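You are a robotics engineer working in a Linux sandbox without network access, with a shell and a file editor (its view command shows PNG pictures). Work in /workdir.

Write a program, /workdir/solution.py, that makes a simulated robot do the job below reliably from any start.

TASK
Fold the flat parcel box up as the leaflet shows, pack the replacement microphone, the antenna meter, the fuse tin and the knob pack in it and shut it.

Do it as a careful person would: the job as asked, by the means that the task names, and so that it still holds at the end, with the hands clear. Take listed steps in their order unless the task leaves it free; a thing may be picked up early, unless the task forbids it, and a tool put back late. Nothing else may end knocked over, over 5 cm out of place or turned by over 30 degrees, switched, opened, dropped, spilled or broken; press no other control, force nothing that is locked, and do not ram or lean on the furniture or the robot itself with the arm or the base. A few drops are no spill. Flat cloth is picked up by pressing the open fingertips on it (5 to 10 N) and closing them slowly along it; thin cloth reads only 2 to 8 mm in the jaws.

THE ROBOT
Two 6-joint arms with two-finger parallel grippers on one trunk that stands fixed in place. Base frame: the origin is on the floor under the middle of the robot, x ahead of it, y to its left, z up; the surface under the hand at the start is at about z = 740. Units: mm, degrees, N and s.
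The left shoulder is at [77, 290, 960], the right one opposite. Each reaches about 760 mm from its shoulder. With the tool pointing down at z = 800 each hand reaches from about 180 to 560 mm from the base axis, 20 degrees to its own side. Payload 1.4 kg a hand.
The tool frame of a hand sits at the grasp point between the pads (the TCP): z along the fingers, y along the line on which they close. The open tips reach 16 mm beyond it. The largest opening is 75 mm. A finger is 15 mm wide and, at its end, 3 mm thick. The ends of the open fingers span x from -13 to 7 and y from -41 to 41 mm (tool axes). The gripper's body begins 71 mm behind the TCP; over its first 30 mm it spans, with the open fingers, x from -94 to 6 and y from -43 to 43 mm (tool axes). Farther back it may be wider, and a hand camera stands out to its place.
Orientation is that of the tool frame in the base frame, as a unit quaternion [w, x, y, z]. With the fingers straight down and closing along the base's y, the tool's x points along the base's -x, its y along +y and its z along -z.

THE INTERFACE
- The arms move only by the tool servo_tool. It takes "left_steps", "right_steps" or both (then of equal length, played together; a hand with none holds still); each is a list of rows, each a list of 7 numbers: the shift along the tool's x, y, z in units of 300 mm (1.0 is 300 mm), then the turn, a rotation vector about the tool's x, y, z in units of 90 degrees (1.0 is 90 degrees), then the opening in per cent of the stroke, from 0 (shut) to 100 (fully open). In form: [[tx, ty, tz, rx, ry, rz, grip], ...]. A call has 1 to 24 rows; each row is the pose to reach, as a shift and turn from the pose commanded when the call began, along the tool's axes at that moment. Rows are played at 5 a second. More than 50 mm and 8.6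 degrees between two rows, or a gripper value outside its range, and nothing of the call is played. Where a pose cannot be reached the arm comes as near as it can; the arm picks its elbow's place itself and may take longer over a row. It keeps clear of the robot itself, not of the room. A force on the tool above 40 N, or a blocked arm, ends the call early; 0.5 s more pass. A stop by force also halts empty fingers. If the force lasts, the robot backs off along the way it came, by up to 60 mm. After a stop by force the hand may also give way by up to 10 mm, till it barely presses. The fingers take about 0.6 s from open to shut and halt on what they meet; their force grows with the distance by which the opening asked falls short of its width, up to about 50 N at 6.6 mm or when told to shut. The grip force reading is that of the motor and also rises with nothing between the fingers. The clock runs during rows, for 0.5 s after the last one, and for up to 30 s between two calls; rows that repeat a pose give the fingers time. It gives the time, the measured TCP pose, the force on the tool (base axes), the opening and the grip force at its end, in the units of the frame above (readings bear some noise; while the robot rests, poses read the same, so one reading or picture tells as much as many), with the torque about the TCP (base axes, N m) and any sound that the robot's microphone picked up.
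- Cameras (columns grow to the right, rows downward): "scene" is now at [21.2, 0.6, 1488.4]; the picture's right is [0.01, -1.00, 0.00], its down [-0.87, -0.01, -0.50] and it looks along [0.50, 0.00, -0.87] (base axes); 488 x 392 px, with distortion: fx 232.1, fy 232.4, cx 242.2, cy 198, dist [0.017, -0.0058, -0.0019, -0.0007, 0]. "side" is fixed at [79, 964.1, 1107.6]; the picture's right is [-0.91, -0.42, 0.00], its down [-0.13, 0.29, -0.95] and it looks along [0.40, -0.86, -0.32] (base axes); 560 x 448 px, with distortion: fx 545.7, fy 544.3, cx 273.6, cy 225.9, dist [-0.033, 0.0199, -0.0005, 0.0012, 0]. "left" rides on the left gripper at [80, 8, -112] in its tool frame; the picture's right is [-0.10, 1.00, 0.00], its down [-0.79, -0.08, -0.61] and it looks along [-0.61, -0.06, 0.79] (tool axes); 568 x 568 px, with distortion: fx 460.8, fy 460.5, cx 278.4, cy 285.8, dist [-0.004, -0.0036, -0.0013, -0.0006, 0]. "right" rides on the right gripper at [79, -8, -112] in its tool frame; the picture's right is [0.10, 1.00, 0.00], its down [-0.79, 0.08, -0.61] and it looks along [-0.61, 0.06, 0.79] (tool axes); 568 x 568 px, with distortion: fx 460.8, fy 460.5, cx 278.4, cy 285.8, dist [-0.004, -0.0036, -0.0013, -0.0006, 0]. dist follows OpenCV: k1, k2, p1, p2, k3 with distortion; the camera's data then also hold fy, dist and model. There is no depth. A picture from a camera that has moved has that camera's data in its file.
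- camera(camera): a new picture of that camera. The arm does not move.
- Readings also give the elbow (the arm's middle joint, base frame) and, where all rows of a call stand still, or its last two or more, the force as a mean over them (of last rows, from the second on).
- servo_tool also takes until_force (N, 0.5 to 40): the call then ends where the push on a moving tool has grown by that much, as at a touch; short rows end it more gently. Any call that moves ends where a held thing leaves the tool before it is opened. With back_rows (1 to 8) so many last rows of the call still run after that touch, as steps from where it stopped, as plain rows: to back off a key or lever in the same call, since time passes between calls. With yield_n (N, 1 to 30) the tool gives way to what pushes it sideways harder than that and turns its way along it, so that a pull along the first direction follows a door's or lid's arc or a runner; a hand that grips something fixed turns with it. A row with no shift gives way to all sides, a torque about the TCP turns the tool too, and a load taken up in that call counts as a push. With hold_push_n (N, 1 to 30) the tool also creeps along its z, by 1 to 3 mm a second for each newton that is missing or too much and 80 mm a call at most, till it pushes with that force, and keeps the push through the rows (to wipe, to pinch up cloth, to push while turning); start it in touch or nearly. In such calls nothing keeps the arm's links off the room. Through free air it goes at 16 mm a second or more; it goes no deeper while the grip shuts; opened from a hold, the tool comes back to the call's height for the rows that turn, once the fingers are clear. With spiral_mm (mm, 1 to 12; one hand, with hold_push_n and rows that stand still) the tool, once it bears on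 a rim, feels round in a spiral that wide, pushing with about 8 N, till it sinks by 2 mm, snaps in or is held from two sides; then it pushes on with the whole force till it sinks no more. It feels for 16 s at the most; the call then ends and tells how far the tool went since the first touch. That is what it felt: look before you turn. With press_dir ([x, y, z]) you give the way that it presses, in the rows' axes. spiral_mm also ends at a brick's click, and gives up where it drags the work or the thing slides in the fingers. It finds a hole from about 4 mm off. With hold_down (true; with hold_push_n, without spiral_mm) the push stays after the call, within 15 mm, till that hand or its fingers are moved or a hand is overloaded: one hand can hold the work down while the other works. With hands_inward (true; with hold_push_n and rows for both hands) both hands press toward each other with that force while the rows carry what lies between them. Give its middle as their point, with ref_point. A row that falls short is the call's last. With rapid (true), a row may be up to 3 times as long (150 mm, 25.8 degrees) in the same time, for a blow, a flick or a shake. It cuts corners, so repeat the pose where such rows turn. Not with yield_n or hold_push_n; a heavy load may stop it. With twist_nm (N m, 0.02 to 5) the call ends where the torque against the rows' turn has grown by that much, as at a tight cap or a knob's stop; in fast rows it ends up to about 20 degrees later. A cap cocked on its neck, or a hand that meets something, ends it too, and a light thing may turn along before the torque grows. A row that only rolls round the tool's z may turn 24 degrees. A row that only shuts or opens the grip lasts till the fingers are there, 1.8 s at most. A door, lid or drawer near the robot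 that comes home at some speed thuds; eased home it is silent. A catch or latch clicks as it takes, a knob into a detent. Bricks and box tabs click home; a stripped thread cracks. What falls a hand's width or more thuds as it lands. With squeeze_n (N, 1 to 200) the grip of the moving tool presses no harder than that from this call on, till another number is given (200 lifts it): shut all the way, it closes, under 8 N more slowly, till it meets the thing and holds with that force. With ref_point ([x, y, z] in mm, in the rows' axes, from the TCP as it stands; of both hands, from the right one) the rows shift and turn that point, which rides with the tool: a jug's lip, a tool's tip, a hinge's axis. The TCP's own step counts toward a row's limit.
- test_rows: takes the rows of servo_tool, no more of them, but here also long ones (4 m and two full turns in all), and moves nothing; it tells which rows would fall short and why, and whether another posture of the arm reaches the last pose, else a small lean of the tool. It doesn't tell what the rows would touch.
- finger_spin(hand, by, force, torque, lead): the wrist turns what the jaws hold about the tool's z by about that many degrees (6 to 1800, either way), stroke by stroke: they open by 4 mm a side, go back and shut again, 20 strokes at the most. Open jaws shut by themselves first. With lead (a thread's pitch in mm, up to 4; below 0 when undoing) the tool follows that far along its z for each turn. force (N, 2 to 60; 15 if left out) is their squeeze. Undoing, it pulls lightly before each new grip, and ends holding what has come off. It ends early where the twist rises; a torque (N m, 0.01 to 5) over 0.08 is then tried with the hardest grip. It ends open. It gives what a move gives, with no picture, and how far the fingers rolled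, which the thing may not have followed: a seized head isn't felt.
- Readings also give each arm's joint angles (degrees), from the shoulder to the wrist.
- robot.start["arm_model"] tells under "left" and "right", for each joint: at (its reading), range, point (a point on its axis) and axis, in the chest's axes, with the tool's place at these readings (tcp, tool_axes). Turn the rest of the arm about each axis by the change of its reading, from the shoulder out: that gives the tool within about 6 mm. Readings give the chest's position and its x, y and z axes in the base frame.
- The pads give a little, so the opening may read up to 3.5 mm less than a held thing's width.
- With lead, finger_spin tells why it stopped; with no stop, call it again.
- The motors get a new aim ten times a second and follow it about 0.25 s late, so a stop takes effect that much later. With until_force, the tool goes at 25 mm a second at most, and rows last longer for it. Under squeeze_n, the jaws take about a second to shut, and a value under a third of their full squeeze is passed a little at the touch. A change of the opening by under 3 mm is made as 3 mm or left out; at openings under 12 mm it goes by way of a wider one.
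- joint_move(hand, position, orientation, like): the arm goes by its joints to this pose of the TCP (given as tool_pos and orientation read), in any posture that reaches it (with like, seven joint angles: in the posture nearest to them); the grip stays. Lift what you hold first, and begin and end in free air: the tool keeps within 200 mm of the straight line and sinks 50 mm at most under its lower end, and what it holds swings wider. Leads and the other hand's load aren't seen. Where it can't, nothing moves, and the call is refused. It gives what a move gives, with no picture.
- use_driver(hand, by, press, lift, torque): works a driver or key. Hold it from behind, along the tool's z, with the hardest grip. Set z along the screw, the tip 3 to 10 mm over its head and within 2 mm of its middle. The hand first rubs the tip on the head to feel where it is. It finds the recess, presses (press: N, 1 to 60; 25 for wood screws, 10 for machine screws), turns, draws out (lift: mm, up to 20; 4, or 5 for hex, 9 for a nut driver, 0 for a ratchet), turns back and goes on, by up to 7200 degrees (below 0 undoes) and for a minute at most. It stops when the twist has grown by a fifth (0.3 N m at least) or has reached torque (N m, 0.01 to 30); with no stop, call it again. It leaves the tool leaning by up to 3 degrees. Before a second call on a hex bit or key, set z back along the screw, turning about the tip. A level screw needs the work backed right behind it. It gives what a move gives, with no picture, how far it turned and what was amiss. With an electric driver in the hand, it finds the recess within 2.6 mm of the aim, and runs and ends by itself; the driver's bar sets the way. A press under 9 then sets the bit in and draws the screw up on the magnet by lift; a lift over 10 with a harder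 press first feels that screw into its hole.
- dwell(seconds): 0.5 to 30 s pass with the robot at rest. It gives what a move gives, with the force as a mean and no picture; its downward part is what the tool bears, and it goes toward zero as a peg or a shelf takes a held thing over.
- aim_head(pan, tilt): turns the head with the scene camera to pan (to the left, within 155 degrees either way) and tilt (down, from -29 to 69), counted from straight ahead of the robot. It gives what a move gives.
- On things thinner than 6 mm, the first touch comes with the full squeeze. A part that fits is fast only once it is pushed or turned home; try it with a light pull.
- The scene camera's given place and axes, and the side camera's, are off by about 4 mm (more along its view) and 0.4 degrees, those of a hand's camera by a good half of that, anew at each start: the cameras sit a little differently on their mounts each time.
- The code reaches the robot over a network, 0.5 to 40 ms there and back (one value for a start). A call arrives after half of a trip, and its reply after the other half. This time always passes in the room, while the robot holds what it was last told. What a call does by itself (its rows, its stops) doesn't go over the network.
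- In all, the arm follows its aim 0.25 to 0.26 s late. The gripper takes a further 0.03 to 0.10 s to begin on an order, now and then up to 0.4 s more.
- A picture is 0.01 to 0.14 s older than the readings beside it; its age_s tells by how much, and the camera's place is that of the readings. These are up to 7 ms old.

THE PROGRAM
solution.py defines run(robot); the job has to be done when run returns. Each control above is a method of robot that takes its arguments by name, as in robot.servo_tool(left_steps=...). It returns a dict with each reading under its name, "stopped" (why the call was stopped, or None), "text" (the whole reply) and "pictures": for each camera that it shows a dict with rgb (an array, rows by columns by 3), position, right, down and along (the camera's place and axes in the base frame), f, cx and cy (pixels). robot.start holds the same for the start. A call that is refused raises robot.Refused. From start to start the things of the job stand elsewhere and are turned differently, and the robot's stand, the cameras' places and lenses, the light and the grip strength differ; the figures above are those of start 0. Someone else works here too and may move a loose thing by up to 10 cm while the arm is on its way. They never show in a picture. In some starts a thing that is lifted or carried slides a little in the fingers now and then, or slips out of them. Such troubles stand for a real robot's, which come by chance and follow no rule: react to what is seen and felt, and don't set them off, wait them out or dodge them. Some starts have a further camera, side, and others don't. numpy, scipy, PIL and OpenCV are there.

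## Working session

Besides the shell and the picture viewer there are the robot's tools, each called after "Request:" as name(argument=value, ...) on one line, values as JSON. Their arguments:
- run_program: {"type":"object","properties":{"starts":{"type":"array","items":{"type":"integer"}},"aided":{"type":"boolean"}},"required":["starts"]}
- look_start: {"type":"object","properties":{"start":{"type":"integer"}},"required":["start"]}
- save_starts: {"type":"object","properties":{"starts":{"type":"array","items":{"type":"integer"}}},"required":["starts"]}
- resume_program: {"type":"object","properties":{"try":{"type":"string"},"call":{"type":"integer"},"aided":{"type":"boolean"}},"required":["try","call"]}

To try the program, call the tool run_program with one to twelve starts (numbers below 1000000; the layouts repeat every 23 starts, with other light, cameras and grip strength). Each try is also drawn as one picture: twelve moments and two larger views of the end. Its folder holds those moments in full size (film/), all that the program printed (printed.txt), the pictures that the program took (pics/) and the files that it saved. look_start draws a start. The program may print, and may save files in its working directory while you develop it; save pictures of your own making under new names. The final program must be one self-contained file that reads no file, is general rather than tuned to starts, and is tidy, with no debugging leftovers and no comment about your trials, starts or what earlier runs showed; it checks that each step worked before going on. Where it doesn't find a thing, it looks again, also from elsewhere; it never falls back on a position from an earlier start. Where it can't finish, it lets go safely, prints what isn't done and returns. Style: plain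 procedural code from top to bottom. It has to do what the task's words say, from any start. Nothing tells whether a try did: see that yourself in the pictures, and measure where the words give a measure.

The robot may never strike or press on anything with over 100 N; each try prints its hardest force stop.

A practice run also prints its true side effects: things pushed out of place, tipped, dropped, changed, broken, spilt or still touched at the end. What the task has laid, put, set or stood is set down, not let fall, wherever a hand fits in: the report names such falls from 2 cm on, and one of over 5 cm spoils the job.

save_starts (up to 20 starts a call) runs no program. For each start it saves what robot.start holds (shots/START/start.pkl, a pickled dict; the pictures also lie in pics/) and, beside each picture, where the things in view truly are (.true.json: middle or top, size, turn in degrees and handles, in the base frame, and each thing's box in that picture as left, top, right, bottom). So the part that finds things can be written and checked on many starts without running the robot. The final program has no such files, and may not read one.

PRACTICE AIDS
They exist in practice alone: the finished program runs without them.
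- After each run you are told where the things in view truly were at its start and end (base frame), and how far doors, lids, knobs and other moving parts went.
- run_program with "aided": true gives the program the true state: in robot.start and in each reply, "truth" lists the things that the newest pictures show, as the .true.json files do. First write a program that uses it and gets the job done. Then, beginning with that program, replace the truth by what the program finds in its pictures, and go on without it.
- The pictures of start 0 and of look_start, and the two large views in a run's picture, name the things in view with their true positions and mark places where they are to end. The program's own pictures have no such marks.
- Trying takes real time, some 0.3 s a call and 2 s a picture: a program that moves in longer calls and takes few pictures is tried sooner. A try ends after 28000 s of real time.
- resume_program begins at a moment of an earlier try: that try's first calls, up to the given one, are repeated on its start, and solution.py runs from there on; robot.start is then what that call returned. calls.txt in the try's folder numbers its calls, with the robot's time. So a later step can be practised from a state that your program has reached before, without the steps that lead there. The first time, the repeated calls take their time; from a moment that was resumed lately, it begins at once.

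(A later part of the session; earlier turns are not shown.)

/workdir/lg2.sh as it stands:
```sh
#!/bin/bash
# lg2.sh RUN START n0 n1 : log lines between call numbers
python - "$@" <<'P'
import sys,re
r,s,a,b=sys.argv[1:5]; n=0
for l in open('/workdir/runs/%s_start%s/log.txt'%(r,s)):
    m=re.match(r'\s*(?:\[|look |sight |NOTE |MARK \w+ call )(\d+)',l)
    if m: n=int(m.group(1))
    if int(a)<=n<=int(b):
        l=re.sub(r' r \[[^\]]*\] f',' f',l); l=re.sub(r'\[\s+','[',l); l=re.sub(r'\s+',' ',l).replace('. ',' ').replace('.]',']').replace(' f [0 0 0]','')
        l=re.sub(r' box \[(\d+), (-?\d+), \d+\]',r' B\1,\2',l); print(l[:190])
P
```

```bash
cd /workdir; ./lg2.sh 061 11 690 760; echo; ./lg2.sh 061 12 535 565; for s in 12 19 20 22; do grep -n "would meet\|NOTE" runs/061_start$s/log.txt | grep -v heard | cut -c1-200; done
```

```text
[698] press l [-15.4 284.2 3.2] e [-5.4 0.9 -0.6] f [0 0 -11] op 62.7 0.2 LF=17 B407,75 8 0 
[700] sq l [-15.3 289.5 3.1] e [-5.3 2.3 -0.6] f [0 0 -11] op 49.2 10.0 B407,75 8 0 
[702] roll 44 l [-15.9 290.1 5.5] e [-5.9 3.8 0.6] f [0 0 -11] op 46.2 11.2 LF=65 B407,75 8 0 
 look 708 left moved [-0.6 0 -0.1] share 0.81 n 79 err [-0.9 0.7 0.3] flap 34/34 u1.3 s0.7 
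 look 712 left moved [-1.8 -3.6 -0.1] share 0.86 n 180 err [-2.7 -2.9 0.2] flap 34/33 u1.0 s0.6 
[718] around l [-12.2 310.2 24.4] e [2.8 0.6 0.8] op 45.0 0.1 LF=33 B407,75 8 0 
[719] gripped l [-15 304.9 25.1] e [0 -4.7 1.6] op 2.4 22.3 L=1 LF=42 B407,75 8 0 
[725] back set l [-8.4 39.9 234.6] e [6.6 4.2 -1.6] f [0 -1.2 2 ] op 2.4 23.0 L=8 LF=4 B405,76 9 3 ROOM 9 
[726] lid l [-9.2 43.5 226 ] e [5.8 0.7 -9.2] f [-1 -0.9 -3.7] op 2.4 23.0 L=11 LF=6 B405,76 9 0 ROOM 9 
[727] lid l [-9.4 47.5 228.3] e [5.6 -3 -5.9] f [-1.8 -0.9 -2.3] op 2.4 22.8 L=9 LF=8 B405,76 9 0 ROOM 11 
[728] lid l [-9.1 58.5 229.3] e [5.9 -4.1 -1.8] f [-2.4 -0.7 -1.8] op 2.4 22.6 L=7 LF=13 B405,76 9 0 ROOM 16 
[729] lid l [-10.4 70.7 228.8] e [4.6 -0.2 3.2] f [-2.9 -0.7 -2.4] op 2.4 22.5 LF=19 B405,76 9 0 ROOM 24 
[730] lid l [-10.7 77.5 228.1] e [4.3 -0.1 7.7] f [-3.1 -0.4 -4.1] op 2.4 22.7 LF=21 B405,76 9 0 ROOM 28 
[731] lid l [-10.4 81.2 227.6] e [4.6 0.5 10.3] f [-3.4 -0.2 -6.4] op 2.4 22.6 B405,76 9 0 ROOM 32 
[732] lid l [-11.3 83 225.7] e [3.7 2.3 8.4] f [-3.6 -0.2 -8.2] op 2.4 22.6 L=12 B405,76 9 0 ROOM 32 
 look 740 left moved [5.1 2.1 0.8] share 0.99 n 249 err [5 -1.7 -0.1] back 39/39 u1.1 s1.0 lid 3/3 u1.3 s1.0 flap 20/20 u1.4 s1.0 
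Traceback (most recent call last): 
 File "solution.py", line 2395, in run 
 step() 
 ~~~~^^ 
 File "solution.py", line 1891, in fold_lid 
 raise_lid() 
 ~~~~~~~~~^^ 
 File "solution.py", line 1849, in raise_lid 
 raise GiveUp('the lid does not stay up') 
<run_path>.GiveUp: the lid does not stay up 
 
FAILED in fold_lid: GiveUp('the lid does not stay up') BW=37 FW=89 IW=97 LBE=87 LFE=89 LS=88 L=4 LF=19 RBE=87 RFE=89 RS=88 WT=83 B405,76 9 1 

 look 537 left moved [-2.5 -3.4 -0.2] share 0.84 n 174 err [-2.9 -8.6 -0.2] flap 34/34 u1.0 s0.6 
[540] around l [-14.8 308.5 22.9] e [0.2 -1.2 -0.7] op 46.7 0.0 LF=34 B405,80 8 0 
[541] gripped l [-14.5 306.1 24.4] e [0.5 -3.5 0.8] op 2.5 21.9 L=1 LF=43 B405,80 8 0 
[547] back set l [-6.3 38.7 236.3] e [8.7 3 0.1] f [-0 -1.2 2 ] op 2.5 21.4 IW=97 L=8 LF=3 WT=82 B402,81 9 3 ROOM 10 
[548] lid l [-8.7 38.5 228.3] e [6.3 -4.2 -6.9] f [-1 -0.4 -4.3] op 2.5 22.0 L=12 B402,81 9 0 ROOM 10 
[549] lid l [-8.9 47.9 230.3] e [6.1 -2.5 -3.9] f [-1.9 -0.4 -3.2] op 2.5 21.6 L=8 LF=8 B402,81 9 0 ROOM 12 
[550] lid l [-9.1 62.8 231.1] e [5.9 0.2 -0 ] f [-2.6 -0.6 -3 ] op 2.5 20.6 LF=14 B402,81 9 0 ROOM 18 
[551] lid l [-9.8 69.5 230.4] e [5.2 -1.5 4.8] f [-3.1 -0.3 -3.9] op 2.5 21.9 LF=18 B402,81 9 0 ROOM 24 
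[552] lid l [-10.4 77.3 230 ] e [4.6 -0.4 9.7] f [-3.2 -0 -6.1] op 2.5 21.3 LF=20 B402,81 9 0 ROOM 28 
[553] lid l [-10.6 82.6 228.7] e [4.4 1.9 11.4] f [-3.4 0.1 -8.5] op 2.5 22.0 L=10 LF=22 B402,81 9 0 ROOM 30 
[554] lid l [-12.1 85.2 212.9] e [2.9 4.5 -4.4] f [-4.1 -0.7 -7.1] op 2.5 22.3 L=49 LF=15 B402,80 9 0 ROOM 30 
 look 561 left moved [4.5 2.2 1.8] share 0.85 n 214 err [5.9 -7.3 -0.1] back 45/45 u1.1 s0.7 lid 22/23 u1.2 s0.7 flap 16/15 u1.2 s0.6 
21:  NOTE 121 stopped in row 15 (left hand): the held thing left the tool; the commanded pose is now the measured one []
43:  NOTE 224 None [('left hand out of reach, approached as far as the arm can', "row 1 (row 1: the arm would meet the robot's body; short by 9.0 mm and 0.0 degrees)")]
84:  NOTE 389 None [('right hand out of reach, approached as far as the arm can', 'row 11 (row 11: the arm would meet the other arm; short by 5.0 mm and 0.0 degrees)')]
48:  NOTE 242 None [('left hand out of reach, approached as far as the arm can', "row 14 (row 14: the arm would meet the robot's body; short by 16.0 mm and 1.0 degrees)")]
40:  NOTE 193 stopped in row 11 (left hand): the held thing left the tool; the commanded pose is now the measured one []
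57:  NOTE 269 stopped in row 20 (left hand): the arm was blocked (hand on something outside); the commanded pose is now the measured one []
103:  NOTE 448 None [('right hand out of reach, approached as far as the arm can', 'row 11 (row 11: the arm would meet the other arm; short by 6.0 mm and 0.0 degrees)')]
43:  NOTE 228 stopped in row 7 (left hand): the held thing left the tool; the commanded pose is now the measured one []
139:  NOTE 580 stopped in row 2 (right hand): the held thing left the tool; the commanded pose is now the measured one []
```

```bash
cd /workdir; for r in runs/060_* runs/061_*; do echo -n "${r#runs/}: "; grep -A7 "back set" $r/log.txt | sed -E 's/.* f \[([^]]*)\] op [0-9.]+ [0-9.]+/\1/; s/box.*//' | awk '{printf "%s[", $3; for(i=4;i<=NF;i++) if ($i ~ /^(L|LF|BW)=/) printf "%s ", $i; printf "] "}'; echo; done
```

```text
060_start0: 2.[L=9 LF=2 ] -4.9[L=10 LF=5 ] -4.5[L=8 LF=8 ] -4.6[LF=15 ] -5.7[LF=19 ] -7.7[LF=22 ] -10.[L=16 ] -7.4[L=62 LF=7 ] 
060_start1: 2.[L=9 LF=4 ] -4.7[L=11 LF=5 ] -4.[L=10 LF=7 ] -4.4[L=8 LF=12 ] -5.8[LF=20 ] -8.2[LF=23 ] -11.[L=13 ] -7.9[L=64 LF=8 ] 
060_start14: 2.[L=8 LF=3 ] -5.6[L=12 ] -5.9[L=9 LF=7 ] -6.8[LF=15 ] -8.3[LF=24 ] -10.5[L=14 LF=26 ] -10.5[L=51 LF=11 ] -10.2[L=55 LF=8 ] 
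060_start16: 2.[L=10 LF=2 ] -5.5[L=12 ] -5.4[L=9 LF=10 ] -6.1[LF=18 ] -7.6[L=12 LF=23 ] -8.8[L=32 LF=19 ] -8.5[L=55 LF=6 ] -7.7[L=58 ] 
060_start18: 2.[L=9 LF=3 ] -4.5[L=12 LF=4 ] -3.7[L=10 LF=7 ] -3.8[LF=13 ] -5.[LF=20 ] -7.1[LF=23 ] -9.2[L=14 LF=24 ] -6.6[L=60 LF=10 ] 
060_start2: 2.[L=9 LF=3 ] -5.6[L=11 LF=5 ] -5.6[LF=7 ] -6.3[LF=16 ] -7.9[LF=22 ] -10.[L=21 ] -9.7[L=56 LF=5 ] -9.1[L=58 ] 
060_start21: 2.[L=8 LF=4 ] -4.6[L=12 ] -4.2[L=10 LF=7 ] -4.2[LF=16 ] -5.5[LF=21 ] -7.8[LF=23 ] -10.2[L=15 ] -7.2[L=66 LF=7 ] 
060_start3: 2.[L=9 LF=3 ] -4.9[L=12 LF=5 ] -4.5[LF=6 ] -4.8[L=10 LF=14 ] -6.2[LF=21 ] -8.5[L=12 LF=23 ] -9.7[L=36 LF=17 ] -7.1[L=65 LF=4 ] 
060_start4: 2.[L=8 LF=4 ] -4.7[L=10 LF=6 ] -4.1[L=9 LF=9 ] -4.4[LF=15 ] -5.5[LF=23 ] -7.6[LF=26 ] -9.8[L=14 ] -7.7[L=57 LF=12 ] 
060_start5: 2.[L=9 LF=4 ] -6.7[L=10 LF=5 ] -7.9[LF=7 ] -9.7[LF=16 ] -9.1[L=48 LF=14 ] -7.3[L=65 LF=5 ] -6.[L=67 ] -4.7[] 
060_start6: 2.[BW=90 L=8 LF=6 ] -7.3[BW=84 L=12 LF=11 ] -8.6[BW=81 LF=17 ] -10.6[L=14 LF=21 ] -7.[L=65 LF=14 ] -5.2[L=67 LF=10 ] -4.2[] -3.2[] 
060_start7: 2.[L=9 LF=3 ] -5.6[L=12 ] -5.8[L=10 LF=7 ] -6.7[LF=15 ] -8.4[L=13 LF=22 ] -10.7[LF=25 ] -11.2[L=48 LF=10 ] -9.9[L=62 LF=5 ] 
061_start10: 
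061_start11: 2.[L=8 LF=4 ] -3.7[L=11 LF=6 ] -2.3[L=9 LF=8 ] -1.8[L=7 LF=13 ] -2.4[LF=19 ] -4.1[LF=21 ] -6.4[] -8.2[L=12 ] 
061_start12: 2.[L=8 LF=3 ] -4.3[L=12 ] -3.2[L=8 LF=8 ] -3.[LF=14 ] -3.9[LF=18 ] -6.1[LF=20 ] -8.5[L=10 LF=22 ] -7.1[L=49 LF=15 ] 
061_start13: 2.[L=9 LF=4 ] -5.3[L=11 ] -5.3[L=10 LF=7 ] -6.2[LF=13 ] -8.[LF=21 ] -10.5[L=13 LF=24 ] -11.6[L=40 LF=16 ] -9.[L=67 LF=4 ] 
061_start14: 2.[L=9 LF=3 ] -5.3[L=12 ] -5.3[L=9 LF=7 ] -6.[LF=15 ] -7.8[LF=20 ] -10.1[L=13 LF=24 ] -10.8[L=43 LF=15 ] -9.4[L=62 LF=4 ] 
061_start15: 2.[L=9 LF=3 ] -4.5[L=10 LF=6 ] -3.8[LF=7 ] -3.7[L=8 LF=14 ] -4.8[LF=19 ] -7.2[LF=22 ] -9.5[L=12 LF=25 ] -8.4[L=48 LF=15 ] 
061_start17: 
061_start19: 2.[L=8 LF=3 ] -4.7[L=10 LF=5 ] -4.[L=9 LF=8 ] -4.1[LF=15 ] -5.2[LF=22 ] -7.2[LF=26 ] -9.6[L=12 ] -7.[L=62 LF=8 ] 
061_start20: 2.[L=8 LF=4 ] -5.[L=11 ] -4.6[L=10 LF=9 ] -5.[LF=16 ] -6.5[LF=20 ] -8.9[L=12 LF=22 ] -9.7[L=43 LF=13 ] -8.6[L=58 LF=7 ] 
061_start22: 2.[L=9 LF=3 ] -4.5[L=12 LF=5 ] -3.8[LF=7 ] -3.9[L=8 LF=14 ] -5.2[LF=19 ] -7.3[L=10 LF=22 ] -10.1[L=13 ] -6.7[L=66 LF=6 ] 
061_start8: 2.[L=11 LF=2 ] -4.8[L=12 LF=4 ] -4.4[L=11 LF=6 ] -4.8[L=9 LF=15 ] -6.4[LF=19 ] -8.9[L=12 LF=22 ] -10.4[L=34 LF=18 ] -6.9[L=70 LF=3 ] 
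061_start9: 2.[L=9 LF=2 ] -4.7[L=11 LF=4 ] -4.1[LF=6 ] -4.2[L=9 LF=14 ] -5.5[LF=18 ] -7.9[LF=21 ] -10.2[L=14 LF=24 ] -7.4[L=62 LF=10 ] 
```

```bash
cd /workdir; grep MARK runs/061_start14/log.txt; ./lg2.sh 061 14 1020 1400 | tail -75
```

```text
MARK clear_table call 75 t 101.0
MARK fold_sides call 212 t 261.0
MARK fold_ears call 461 t 621.6
MARK fold_front call 574 t 827.4
MARK lifted call 606 t 878.3
MARK fold_lid call 690 t 1003.5
MARK pack call 911 t 1382.0
MARK shut_lid call 1151 t 1680.8
[1024] down r [182.2 -223.2 11.1] e [1.5 0.7 4.5] op 43.9 21.2 B393,70 5 0 
 sight 1034 antenna meter [596 -140 180] score 0.68 err [-9 -9 0] 
 sight 1037 antenna meter [600 -137 181] score 0.68 err [-5 -6 1] 
[1041] around antenna meter (0, 24, 0) r [186.3 -223.4 6.1] e [-0.4 2.1 1.4] op 68.3 0.1 B393,70 5 0 
[1042] took r [191.9 -224.1 7.9] e [5.3 1.4 3.2] op 43.6 23.0 B393,70 5 0 
[1047] over r [38.6 30 88.4] e [-0.4 0 -1.3] op 43.6 22.5 B393,70 5 0 
 look 1048 right moved [2.7 -2.4 -0.1] share 0.92 n 88 err [2.8 -3.6 0.5] 
[1054] down r [38.5 30.9 14.6] e [-0.4 0.9 5.9] op 43.6 22.3 B393,70 5 0 
 sight 1062 antenna meter [428.7 99.1 184 ] score 0.62 err [2.7 -1.9 -1 ] 
 look 1062 right moved [-1 0.5 0.5] share 0.89 n 132 err [1.8 -3.1 1 ] 
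 sight 1066 fuse tin [603 -3 163] score 1.02 err [-3 -3 2] 
[1075] drag r [194.3 -93.4 10.8] e [-5.3 -1.8 -2.5] f [0 0 -5] op 0.0 10.5 BW=22 B393,70 5 0 
[1076] dragged r [114.9 -149.8 -3.7] e [-13.6 -3.1 -17 ] f [-1.6 -1.2 -5 ] op 0.0 10.2 B393,70 5 0 
 spot fuse tin [600.5 -13 162 ] 0.94 
 sight 1091 fuse tin [604.5 -7 163 ] score 0.85 err [0.5 -5 1 ] 
 posture (58, 38, 18) False [604.5 -7 163 ] 0.85 
 posture (58, 18, 38) False [603.5 -11 156 ] 0.67 
[1100] drag r [196 -96.5 13.2] e [-4.8 -0.8 -0.7] f [0 0 -5] op 0.0 0.0 B393,70 5 0 
[1101] dragged r [126.3 -149 7.8] e [-3.8 2.5 -6 ] f [-1.6 -1.2 -5 ] op 0.0 0.0 RS=91 B374,61 -5 0 
 spot fuse tin [584.5 -39 166 ] 0.59 
 spot fuse tin [582.5 -39 164 ] 0.6 
 spot fuse tin [584.5 -39 164 ] 0.63 
 sight 1118 fuse tin [590.5 -31 8 ] score 0.72 err [-2.5 -3 38 ] 
 posture (58, 38, 18) False [590.5 -31 8 ] 0.72 
 posture (58, 18, 38) False [586.5 -34 157 ] 1.0 
[1125] around fuse tin (14, 24, -12) r [179.7 -119.4 19.6] e [-1.6 -0.1 6.7] op 74.6 0.0 B374,61 -5 0 
[1126] took r [183.7 -118 22.2] e [2.3 1.3 9.3] op 17.5 22.0 B374,61 -5 0 
[1132] over r [-50.8 30.6 96.9] e [-0.8 -1.4 -0.8] op 17.5 22.0 B374,61 -5 0 
 look 1133 right moved [3.8 -5.1 -0.8] share 0.31 n 58 err [25 1 10] 
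 look 1133 right moved [-23.8 -12.1 -7.1] share 0.66 n 109 err [-2.6 -6 3.7] 
[1139] down r [-49 36.4 27 ] e [1.1 4.4 10.3] op 17.5 21.5 B374,61 -5 0 
 sight 1148 fuse tin [330.6 98.9 -1 ] score 1.13 err [0.6 -4.1 -4 ] 
 posture (58, 38, 18) False [350.6 109.9 -1 ] 0.72 
 posture (58, 18, 38) False [330.6 98.9 -1 ] 1.13 
 look 1148 right moved [3.3 1.7 -2.8] share 0.93 n 177 err [0.8 -4.3 0.9] 
 spot fuse tin [460.5 -189 0 ] 0.3 
 spot knob pack [324.5 -161 -2 ] 0.2 
 spot microphone [318.5 -163 175 ] 0.23 
 spot antenna meter [320.5 -161 180 ] 0.22 
MARK shut_lid call 1151 t 1680.8 
 look 1155 right moved [0.2 2.3 -0.4] share 0.94 n 111 err [0.8 -2 0.5] 
[1162] stop r [4 -82.8 51.4] e [4 -0.3 1.4] op 0.0 10.7 B374,61 -5 0 
[1173] raise l [0 69.5 85.1] e [0 3.3 0.6] f [0.7 -2.5 -2.6] op 0.0 7.9 BW=85 LBE=89 L=41 RBE=89 B374,62 -5 0 
[1179] lid l [13.6 25.4 116.1] e [13.6 25.1 0.1] f [0.4 -5.3 -2.8] op 0.0 7.8 BW=90 LBE=102 L=37 RBE=102 B383,47 -9 10 
 look 1183 right moved [-3.3 -0.6 -0 ] share 0.43 n 41 err [-3.5 40.4 1.8] lid 54/38 u2.3 s0.5 flap 61/58 u13.1 s0.5 
 look 1183 right moved [-4.9 -9 -2.1] share 0.43 n 43 err [-5.1 32 -0.2] lid 52/38 u2.4 s0.7 flap 60/58 u13.1 s0.7 
[1191] flap r [-0 -70.8 81.4] e [-0 -4.6 3.1] f [0.7 5.2 -2.8] op 0.0 11.0 BW=83 LBE=89? L=41 LF=147 RLW=85 B377,16 -5 0 
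[1199] in l [9.5 4 113.2] e [9.5 15.3 20.9] f [1.1 -4 -4.3] op 0.0 7.8 BW=82 L=44 B378,15 -5 0 ROOM 34 
 look 1201 right moved [0.8 -1.9 -0.1] share 0.31 n 33 err [-7.1 61.8 4 ] lid 67/44 u1.6 s0.3 flap 129/88 u2.5 s0.4 
 look 1201 right moved [3.4 -10.1 0.2] share 0.48 n 42 err [-4.5 53.5 4.3] lid 57/44 u2.1 s0.5 flap 35/88 u4.1 s0.4 
[1202] down l [18.8 -18.1 113.2] e [18.8 0.8 29.7] f [1.9 -6.8 -9.7] op 0.0 7.7 BW=84 L=43 LF=87 RLW=81 B383,-5 -9 0 
[1203] down l [24.1 -33.5 111.2] e [24.1 -13.2 36.3] f [1.5 -5.5 -10.6] op 0.0 7.7 LF=105 B388,-21 -9 0 
[1204] down l [23.3 -33.7 107.4] e [23.3 -12.9 37.7] f [1.4 -4.6 -11 ] op 0.0 8.1 BW=86 B388,-21 -9 0 
[1205] down l [23.3 -33.5 106.5] e [23.3 -12.5 40.3] f [1.5 -4.1 -11.2] op 0.0 7.5 L=41 LF=107 B388,-21 -9 0 
[1206] down l [23.6 -33.5 105.6] e [23.6 -12.5 39.4] f [1.5 -3.8 -11.3] op 0.0 7.3 RLW=76 B388,-21 -9 0 
 look 1211 left moved [1.3 1 0.1] share 0.09 n 3 err [-12.5 82 4.7] lid 59/43 u2.6 s0.1 
 look 1211 left moved [5.6 4.1 0.5] share 0.13 n 4 err [-8.1 85.1 5.1] lid 61/43 u3.9 s0.1 
 look 1212 scene moved [2.1 -1.9 3.1] share 0.89 n 213 err [1.9 -7.9 -1.3] 
 look 1213 left moved [5.9 -2.5 0 ] share 0.19 n 14 err [7.8 -10.4 -1.2] lid 62/43 u3.4 s0.2 
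 look 1213 left moved [6.2 -40.2 0.6] share 0.24 n 27 err [8.1 -48 -0.7] lid 85/43 u3.7 s0.2 
 look 1217 left moved [-8.3 -5.6 3.1] share 0.74 n 139 err [2.8 -11.5 -3.4] lid 85/45 u1.0 s0.6 
[1217] shut l [-45.3 49.5 187.9] e [-0.5 -0.9 -0.7] op 74.9 0.3 BW=62 LBE=87 L=44 LF=90 RBE=88 RS=88? B379,-24 -4 0 
DONE BW=62? FW=89 IW=94 LBE=87? LFE=89 LLW=89 LS=89? L=24 LF=74 RBE=88? RFE=89 RLW=76 RS=88? WT=84 B379,-24 -4 0 
```

```bash
cd /workdir; n=$(grep "MARK shut_lid" runs/061_start22/log.txt | awk '{print $4}'); ./lg2.sh 061 22 $n 1400;  n=$(grep "MARK shut_lid" runs/061_start12/log.txt | awk '{print $4}'); ./lg2.sh 061 12 $n 1400
```

```text
MARK shut_lid call 1005 t 1469.8 
 look 1009 right moved [0.2 2.8 0.2] share 0.94 n 123 err [-0.7 4.3 0.9] 
[1013] stop r [0.3 -83.5 50.3] e [0.3 -1 0.3] op 0.0 10.8 B391,65 5 0 
[1026] raise l [0.5 67 83.9] e [0.5 1.5 -0.1] f [-0.1 -1.1 -0.8] op 0.0 44.2 BW=84 LBE=89 L=50 RBE=89 B391,65 5 0 
[1032] lid l [-1.9 0.1 113.7] e [-1.9 -0.2 -2.3] f [0.1 -0.3 0.8] op 0.0 44.2 BW=90 L=58 B391,65 5 0 
 look 1036 right moved [-1.3 -1.8 0 ] share 0.81 n 90 err [-2 2.2 0.9] lid 58/58 u1.3 s0.8 flap 58/58 u5.3 s0.8 
[1044] flap r [-1.2 -69 73.3] e [-1.2 -2.8 -4.9] f [0.2 1.8 1.4] op 0.0 11.2 BW=88 L=59 LF=99 B391,65 5 0 
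[1052] in l [1 -10 94.1] e [1 1.4 1.9] f [1.1 -3.1 -2.4] op 0.0 44.7 L=73 B391,65 5 0 ROOM 34 
 look 1054 right moved [0.8 -0.1 -0.1] share 0.93 n 68 err [-1.2 2 0.9] lid 74/74 u1.6 s1.0 flap 103/99 u3.7 s1.0 
[1055] down l [-0.4 -20.7 82.3] e [-0.4 -1.8 -1.2] f [0.9 -2.4 -1.8] op 0.0 44.6 BW=90 L=81 LF=96 B391,65 5 0 
[1056] down l [0.5 -23.7 76.5] e [0.5 -3.4 1.6] f [0.8 -1.8 -1.6] op 0.0 44.3 L=85 LF=93 B391,65 5 0 
[1057] down l [0.7 -23.7 72.6] e [0.7 -2.8 2.9] f [0.9 -1.6 -1.8] op 0.0 44.3 L=88 LF=91 B391,65 5 0 
[1058] down l [-0 -23.7 67.8] e [-0 -2.7 1.6] f [0.9 -1.2 -1.8] op 0.0 44.3 L=90 LF=89 B391,65 5 0 
[1059] down l [0.4 -23.5 67.2] e [0.4 -2.5 1 ] f [0.8 -0.8 -1.6] op 0.0 44.7 B391,65 5 0 
 look 1064 left moved [-0.2 -0.6 -0.4] share 1.00 n 105 err [-1.5 1.5 0.4] lid 89/91 u1.1 s1.0 
[1064] shut l [-0.7 -24.2 108.7] e [-2 -0.9 0.7] op 0.0 44.8 B391,65 5 0 
DONE BW=89 FW=89? IW=95? LBE=89 LFE=89? LLW=89 LS=89? L=91 LF=88? RBE=89 RFE=89? RLW=88? RS=88? WT=84? B391,65 5 0 
MARK shut_lid call 894 t 1384.9 
 look 899 right moved [-0.7 -0.3 0.4] share 0.93 n 121 err [0.9 -2.8 0.9] 
[903] stop r [0.8 -83.3 50.8] e [0.8 -0.8 0.8] op 0.0 7.1 B393,70 4 0 
 travel left wanted -1 got -5 
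[915] raise l [2.2 69.6 86.6] e [2.2 1.6 1.2] f [1.1 -2.6 -2.5] op 0.0 0.0 BW=86 LBE=89 L=38 RBE=89 B393,70 4 0 
[921] lid l [-0.8 3.1 111.7] e [-0.8 2.8 -4.3] f [1 -2.4 -1.4] op 0.0 0.1 BW=90 L=58 B394,70 4 0 
 look 926 right moved [-0.8 -1.3 0.1] share 0.83 n 89 err [-0.4 -4.1 0.6] lid 59/58 u1.6 s0.9 flap 64/59 u13.3 s0.8 
[934] flap r [0.5 -69.3 76.5] e [0.5 -3 -1.7] f [-1 2 -0.4] op 0.0 7.0 LF=100 B394,70 4 0 
[942] in l [2.8 -16.3 95.3] e [2.8 -5 3.1] f [1.2 -3.8 -2.7] op 0.0 0.0 L=73 B394,70 4 0 ROOM 34 
 look 944 right moved [-0.4 0.8 -0.1] share 0.91 n 73 err [-0.7 -3.5 0.6] lid 74/74 u1.7 s1.0 flap 98/99 u3.6 s1.0 
[945] down l [1 -23.8 87 ] e [1 -4.9 3.5] f [1.1 -3.1 -2.7] op 0.0 0.2 L=79 LF=97 B394,70 4 0 
[946] down l [0.6 -24.2 76.6] e [0.6 -3.9 1.7] f [1 -2.4 -2.4] op 0.0 0.2 BW=89 L=86 LF=92 B394,70 4 0 
[947] down l [-0.1 -25 72.7] e [-0.1 -4.2 3 ] f [1 -2 -2.6] op 0.0 0.0 L=88 LF=91 B394,70 4 0 
[948] down l [0.3 -24.9 68.8] e [0.3 -3.9 2.6] f [1 -1.5 -2.6] op 0.0 0.1 L=90 LF=89 B394,70 4 0 
[949] down l [0.1 -24.9 68 ] e [0.1 -3.9 1.8] f [0.9 -0.9 -2.4] op 0.0 0.0 B394,70 4 0 
 look 954 left moved [-2.9 -4.8 -0.8] share 1.00 n 75 err [-3.5 -8.4 -0.2] lid 87/92 u1.1 s1.0 
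[954] shut l [4.8 -21.8 115.8] e [1.4 -0 5.1] op 0.0 0.1 B394,70 4 0 
DONE BW=88 FW=89? IW=95? LBE=89 LFE=89? LLW=88 LS=89 L=91 LF=88? RBE=89 RFE=89? RLW=88? RS=89? WT=83? B394,70 4 0 
```

```bash
cd /workdir; ./lg2.sh 061 14 60 212 | cut -c1-150; ./lg2.sh 061 14 911 1024 | cut -c1-150
```

```text
MARK clear_table call 75 t 101.0 
 spot fuse tin [644.5 21 126 ] 0.92 
 spot knob pack [544.5 -1 17 ] 0.98 
 spot microphone [406.5 -63 151 ] 0.68 
 spot antenna meter [680.5 -111 158 ] 0.6 
 sight 82 microphone [408.5 -58 151 ] score 0.87 err [-1.5 -4 -1 ] 
[86] around microphone (0, 8, 0) r [-194.4 -298.4 5.2] e [-4.3 -0.2 -0.6] op 71.9 0.0 B488,291 19 0 
[87] took r [-193.1 -298 4.8] e [-3 0.2 -0.9] op 46.5 21.4 B488,291 19 0 
[94] over r [-206.7 -351.8 50.2] e [-1.2 -1 -0.5] op 46.5 21.5 B488,291 19 0 
[102] down r [-203.6 -350.7 7.9] e [1.9 0.1 1.2] op 46.5 21.5 B488,291 19 0 
 sight 111 microphone [412 -112 181] score 0.84 err [-3 -5 0] 
 sight 116 knob pack [544.5 1 18 ] score 1.13 err [-1.5 -6 0 ] 
[123] around knob pack (180, 24, 0) r [-43.3 -285.7 5.8] e [-2.9 1.7 2.1] op 64.0 0.1 B488,291 19 0 
[124] took r [-38.7 -286 7.8] e [1.7 1.5 4.2] op 39.3 22.7 B488,291 19 0 
[132] over r [-80.1 -356.3 48.5] e [-1.9 -0 -0.2] op 39.3 23.4 B488,291 19 0 
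[138] down r [-83 -355.7 7.8] e [-4.8 0.5 3.1] op 39.3 22.2 B488,291 19 0 
 sight 145 knob pack [526 -78 0] score 1.15 err [-3 -6 0] 
 sight 152 antenna meter [676.5 -111 155 ] score 0.63 err [-7.5 -9 -3 ] 
[157] around antenna meter (14, 40, -12) r [52.8 -432.7 16.3] e [1.9 3.6 7.1] op 74.9 0.1 B488,291 19 0 
 sight 167 antenna meter [675.5 -109 160 ] score 0.56 err [-8.5 -7 2 ] 
 posture (86, 44, 22) True [675.5 -109 160 ] 0.56 
 posture (86, 22, 44) False [649.5 -108 158 ] 0.46 
 posture (86, 44, 22) False [669.5 -111 160 ] 0.6 
 sight 173 fuse tin [652.5 19 127 ] score 1.00 err [3.5 -10 -1 ] 
[180] around fuse tin (0, 45, -12) l [70.7 -310.3 12.3] e [1.4 -1.8 2.8] op 74.9 0.0 B488,291 19 0 
[181] took l [70 -311.4 10 ] e [0.7 -2.9 0.4] op 39.3 21.6 B488,291 19 0 
[189] over l [15.6 -313.3 45.2] e [-2.6 1.2 -3.4] op 38.6 20.7 B488,291 19 0 
[197] down l [21.7 -318.4 13.3] e [3.5 -3.9 8.7] op 38.6 23.3 B488,291 19 0 
 sight 207 fuse tin [610 -7 162] score 1.12 err [4 -7 1] 
 spot fuse tin [602.5 -11 161 ] 0.94 
 spot knob pack [526.5 -81 1 ] 1.0 
 spot microphone [412.5 -113 183 ] 0.72 
 spot antenna meter [680.5 -111 158 ] 0.6 
MARK fold_sides call 212 t 261.0 
MARK pack call 911 t 1382.0 
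 spot fuse tin [602.5 -11 161 ] 0.95 
 spot knob pack [526.5 -81 1 ] 1.0 
 spot microphone [412.5 -113 183 ] 0.71 
 spot antenna meter [680.5 -111 158 ] 0.61 
 sight 923 knob pack [524 -78 0] score 1.06 err [-5 -6 0] 
[927] around knob pack (180, 16, 0) r [115.3 -153.7 7.8] e [-2.5 1.2 4.1] op 64.0 0.1 IW=94 B393,70 5 0 
[928] took r [119.7 -152.3 9.4] e [1.9 2.5 5.8] op 39.3 22.2 B393,70 5 0 
[935] over r [46.3 -25.4 87.5] e [0.5 -0.4 -1.1] op 39.3 22.1 B393,70 5 0 
 look 936 right moved [1 0.2 0.3] share 0.87 n 103 err [1 -4 0.2] 
[944] down r [45.3 -26.8 14.3] e [-0.5 -1.8 6.7] op 39.3 21.9 B393,70 5 0 
 sight 955 knob pack [444.1 41.5 3 ] score 1.14 err [2.1 -3.5 -1 ] 
 look 955 right moved [0.9 0.4 -0 ] share 0.82 n 113 err [1.9 -3.6 0.2] 
 sight 960 microphone [413 -110 182] score 0.86 err [-2 -3 1] 
[964] around microphone (0, 8, 0) r [1.8 -176.6 9.2] e [1.3 0.8 3.5] op 71.9 0.1 B393,70 5 0 
[965] took r [1.8 -178.2 7 ] e [1.3 -0.7 1.3] op 46.5 21.8 B393,70 5 0 
[973] over r [-43.7 -24.2 89.7] e [-1.4 -1.2 -1 ] op 46.5 22.3 B393,70 5 0 
 look 974 right moved [-0.1 1.1 0 ] share 0.89 n 125 err [1.8 -2.5 0.2] 
[981] down r [-43.8 -22.7 11.9] e [-1.4 0.3 2.2] op 46.5 21.4 B393,70 5 0 
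 sight 989 microphone [353.1 43.1 185 ] score 0.90 err [-0.9 -0.9 1 ] 
 look 989 right moved [-1.8 1.3 0.4] share 0.83 n 143 err [0 -1.2 0.6] 
 sight 993 antenna meter [642.5 -94 337 ] score 0.52 err [-41.5 8 -1 ] 
 posture (86, 44, 22) True [642.5 -94 337 ] 0.52 
 posture (86, 22, 44) False [639.5 -104 159 ] 0.32 
 posture (86, 44, 22) False [676.5 -107 158 ] 0.57 
 sight 1000 antenna meter [674.5 -109 155 ] score 0.60 err [-9.5 -7 -3 ] 
 posture (86, 44, 22) True [674.5 -109 155 ] 0.6 
 posture (86, 22, 44) False [628.5 -100 166 ] 0.41 
 posture (86, 44, 22) False [669.5 -110 159 ] 0.62 
 sight 1003 antenna meter [669.5 -111 158 ] score 0.52 err [-14.5 -9 0 ] 
 posture (86, 44, 22) True [669.5 -111 158 ] 0.52 
 posture (86, 22, 44) False [709.5 -94 71 ] 0.32 
 posture (86, 44, 22) False [672.5 -113 158 ] 0.57 
[1007] around antenna meter (0, 45, -6) r [262.8 -208.8 10 ] e [1.6 -1.4 3.5] op 74.9 0.1 B393,70 5 0 
[1008] took r [263.6 -208.4 10.6] e [2.3 -1 4.1] op 43.9 21.8 B393,70 5 0 
[1016] over r [180.4 -225.2 49.7] e [-0.4 -1.3 -0.9] op 43.9 21.9 B393,70 5 0 
[1024] down r [182.2 -223.2 11.1] e [1.5 0.7 4.5] op 43.9 21.2 B393,70 5 0 
```

```bash
cd /workdir; cat dry.py; cat dall.sh; cat x_t.py
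```

```text
exec(open("/workdir/lib.py").read())
import inspect as _insp, builtins, traceback, os
TN={'replacement microphone':'microphone','antenna meter':'antenna meter','fuse tin':'fuse tin','knob pack':'knob pack'}
def layout(i):
    f='v/lay%d.pkl'%i
    if os.path.exists(f): return pickle.load(open(f,'rb'))
    s=pickle.load(open(f'shots/{i}/start.pkl','rb'))
    class R: start=s
    begin(R)
    p=prepare(s['pictures']['scene'],'scene',{h:(joints(h),opening(h)) for h in SIDE})
    T={}
    for cam in ('side','left','right','scene'):
        if os.path.exists(f'shots/{i}/pics/000_{cam}.true.json'): T.update({t['name']:t for t in json.load(open(f'shots/{i}/pics/000_{cam}.true.json'))['things']})
    b=T['flat parcel box']; S['box']=np.r_[b['centre'][:2],b['yaw']]
    L=T.get('box leaflet')
    s.pop('pictures')
    d=dict(start=s,box=S['box'],table=find_table(p),L=L,items={n:np.r_[T[k]['centre'][:2],T[k]['yaw']+90] for k,n in TN.items()},seen=find_leaflet(p))
    pickle.dump(d,open(f,'wb')); return d
STAT={}; VERB=[0]
def print(*a):
    if VERB[0] or "travel" in str(a[0]): builtins.print(*a)

def stack():
    f=sys._getframe(); out=[]
    while f: out.append(f.f_code.co_name); f=f.f_back
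    return out
TOP=('learn_arms','clear_table','slide_blank','pinch_side','sweep_side','hold_down','fold_ear','pinch_up','roll_front','lift_front','crease_top','seat_front','carry_box','raise_lid','fold_wing','fold_flap','pack','shut_lid','fold_front','park')
def tag():
    s=stack(); t=[n for n in s if n in TOP]
    return (t[-1] if t and t[-1] in ('slide_blank','raise_lid','clear_table','pack') else t[0] if t else 'other')+('.t' if 'travel' in s else '')
def note(key,v):
    d=STAT.setdefault(tag(),{}); d[key]=min(d.get(key,999),v)
class Fake:
    class Refused(Exception): pass
    def __init__(s,start): s.start=start; s.t=0; s.n=0
    def servo_tool(s,**a):
        s.t+=.5+.2*max(len(v) for k,v in a.items() if 'steps' in k); s.n+=1
        return dict(stopped=None,t=s.t,heard='click, click' if 'seat_front' in stack() else '')
    def dwell(s,seconds): s.t+=seconds; return dict(stopped=None,t=s.t)
    def aim_head(s,**a): return {}
OP={'left':75.,'right':75.}
_motors=motors
def motors(h): return ARM[h]['q'] if 'q' in ARM.get(h,{}) and S.get('dry') else _motors(h)
def joints(h): return motors(h)
def opening(h): return OP[h]
_play=play; _nearest=nearest
def nearest(hand,p,R,point):
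    S['eased']=0; r=solve(hand,p-R@point,R)[1]
    try: return _nearest(hand,p,R,point)
    finally:
        if 'inspect' not in stack(): note('joint',r); note('-eased',-S['eased'])
def play(plans,**o):
    st_=stack()
    for h,rows in plans.items():
        g=rows[-1][1]*.75
        if g>0: OP[h]=g
        elif OP[h]>0 and not S.get('held'+h):
            fr=sys._getframe()
            while fr and fr.f_code.co_name not in ('grab','shift_item','pinch_up','roll_front','take_side','seat_front'): fr=fr.f_back
            if fr is None or 'travel' in st_: OP[h]=0.
            elif fr.f_code.co_name=='seat_front': OP[h]=9.
            elif fr.f_code.co_name=='take_side': OP[h]=2.8
            elif fr.f_code.co_name=='pinch_up': OP[h]=fr.f_locals['width']
            elif fr.f_code.co_name=='roll_front': OP[h]=9. if 'lean' in fr.f_locals and 'angle' in fr.f_locals and fr.f_locals['angle']>150 else 0.
            else: OP[h]=fr.f_locals['width']
        S['held'+h]=g==0
        if S.get('leaflet') is not None:
            pts=leaflet_points(); its=[top_of(n,q) for n,q in S['items'].items()]
            for row in rows[::2]+rows[-1:]:
                p,R=true_pose(h,row[2]); p=p+R@TIP
                m,r=balls(h,row[2],OP[h]); note('leaf',(cKDTree(pts).query(m)[0]-r).min())
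                hull=(HULL[HULL[:,2]<0]-TIP)@R.T+p; note('table',hull[:,2].min()-TABLE); note('stand',stand_room(h,row[0],OP[h]))
                if its and 'shift_item' not in st_: note('items',hand_room(p,R,OP[h],np.vstack(its)) if hull[:,2].min()<TABLE+80 or p[2]<TABLE+60 else 60)
                if 'travel' in st_ and S.get('deep'): note('box',(cKDTree(obstacles()).query(m)[0]-r).min())
    S['room']=999
    try: return _play(plans,**o)
    finally: note('arms',S['room'])
def st(h,t='',point=TIP):
    if VERB[0]: print(t,h,heading().T@(where(h,point)-place(0,0,0)),ARM[h]['q'].round(),OP[h])
def look(camera,ranges=None,spread=5,picture=None):
    S['robot'].t+=3
    if 'front' in (ranges or {}):
        S['lifts']=S.get('lifts',0)+1
    if 'inner' in (ranges or {}) and S['fold']['inner']>5: S['fold']['inner']=7
    if 'flap' in (ranges or {}) and 'fold_flap' in stack() and S['fold']['flap']>50: S['fold'].update(back=25,lid=33,flap=55)
    return True
def mark(n): pass
_drag=drag_item
def drag_item(n):
    r=_drag(n); builtins.print('   drag',n,r); return r
_shift=shift_item
def shift_item(n,g):
    a=S['items'][n].copy(); c=plan_move(n,g); r=_shift(n,g)
    if not floor_under(g[0]) and (np.hypot(*a[:2]-[60,-300])>600 or c[0]=='left'): builtins.print('   aside',n,S['fold']['front']>0,c[:2],a.round(),S['items'][n].round())
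    return r
def settle(hand,point=TIP,within=1): S['robot'].t+=2
def sight(hand,name,reach=35,picture=None): return True
def photo(n): return {'hidden':np.zeros(1)}
def blot(*a): pass
def spot_items(*a): return {}
def match_item(picture,name,c,*a): return c,1.
def find_items(names):
    for h in SIDE: park(h)
    for n in names: S['items'].setdefault(n,LAY['items'][n])
    return True
def survey():
    play({hand: sweep_joints(hand, nearest(hand, *rest_pose(hand), TIP), 75) for hand in SIDE})
    S['box']=LAY['box'].copy(); x=max(to_room(np.c_[BLANK,0*BLANK[:,0]])[:,0].max()+25,555)
    S.update(table=LAY['table'],leaflet=LAY.get('leaflet',np.array([[x,S['box'][1]-130],[x,S['box'][1]+290]])),pan=15)
def start_dry(i):
    global LAY
    S.clear(); ARM.clear(); LAY=layout(i); S.clear(); ARM.clear(); STAT.clear(); OP.update(left=75.,right=75.)
    begin(Fake(LAY['start'])); S['dry']=1
LIM={'joint':0,'-eased':-.1,'leaf':25,'table':12,'stand':16,'items':1,'arms':13,'box':8}
def report(lim=LIM):
    return ' | '.join(t+' '+' '.join('%s=%d'%(k,v) for k,v in d.items() if v<lim[k]) for t,d in STAT.items() if any(v<lim[k] for k,v in d.items()))
def snap(): return pickle.dumps(({k:v for k,v in S.items()},ARM,OP))
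def back(s):
    a,b,c=pickle.loads(s); S.clear(); S.update(a); ARM.update(b); OP.update(c); STAT.clear()
def dry(i,steps=None,quiet=True):
    start_dry(i); t=time.time(); msg=''
    try:
        for f in steps or [f for f,_ in STEPS]: f()
    except GiveUp as e: msg='GIVEUP %s in %s'%(e,[x.name for x in traceback.extract_tb(e.__traceback__)][1:6])
    builtins.print(i,'t=%d calls=%d cpu=%d'%(S['robot'].t,S['robot'].n,time.time()-t),msg,report())
if __name__=='__main__':
    for i in map(int,sys.argv[1:]): dry(i)
#!/bin/bash
cd /workdir; (python dry.py 0 1 2 3 4 5 6 7 8 9 10 11 > v/d1.txt 2>&1 & python dry.py 12 13 14 15 16 17 18 19 20 21 22 > v/d2.txt 2>&1; wait); cat v/d1.txt v/d2.txt

def tumble(name, roll, sign=None):
    find_loose()
    choice = plan_move(name, [S['items'][name]], ('right',))
    if not choice: return print('TUMBLE no grip', name)
    hand, grip, gap, goal = choice
    p, R = grip_pose(name, S['items'][name], *grip)
    travel(hand, p - 65 * R[:, 2], R, gap); settle(hand, within=3)
    if not sight(hand, name): return print('TUMBLE not seen', name)
    p, R = grip_pose(name, S['items'][name], *grip)
    move(hand, (p - 35 * R[:, 2], R)); settle(hand, within=2); move(hand, (p, R), step=8, rest=1)
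    move(hand, (None, None), gap=0, squeeze=25, rest=4)
    axis = heading(S['items'][name])[:, 0]
    if sign is not None and axis @ sign[0] < 0: axis = -axis
    pts = obstacles(name)
    opts = [(min(room_at(hand, p + 62 * Z, rot(axis, s * roll) @ R), room_at(hand, p + 130 * Z, rot(axis, s * roll) @ R), hand_room(p + 62 * Z, rot(axis, s * roll) @ R, 75, pts)), s) for s in ((1, -1) if sign is None else (sign[1],))]
    room, s = max(opts); print('TUMBLE', name, opts)
    R2 = rot(axis, s * roll) @ R if room > 0 else R
    move(hand, (p + 75 * Z, R), (p + 62 * Z if room > 0 else p, R2), step=15, angle=5)
    move(hand, (None, None), gap=75, rest=3)
    move(hand, (p + 130 * Z, R2), (p + 130 * Z, R), step=15)
    return axis, s
_pack = pack
def pack():
    if START in (10, 12, 19) and not S.get('tumbled'):
        S['tumbled'] = 1
        try:
            tumble('microphone', 70)
            s = tumble('antenna meter', 70)
            if s and START != 12: tumble('antenna meter', 70, s)
            tumble('knob pack' if START != 19 else 'fuse tin', 70)
        except GiveUp as e: print('TUMBLE', e); let_go('right', 75)
        park('right'); peek('tumbled'); mark('tumbled')
    _pack()
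STEPS[6] = (pack, 'packing')
```

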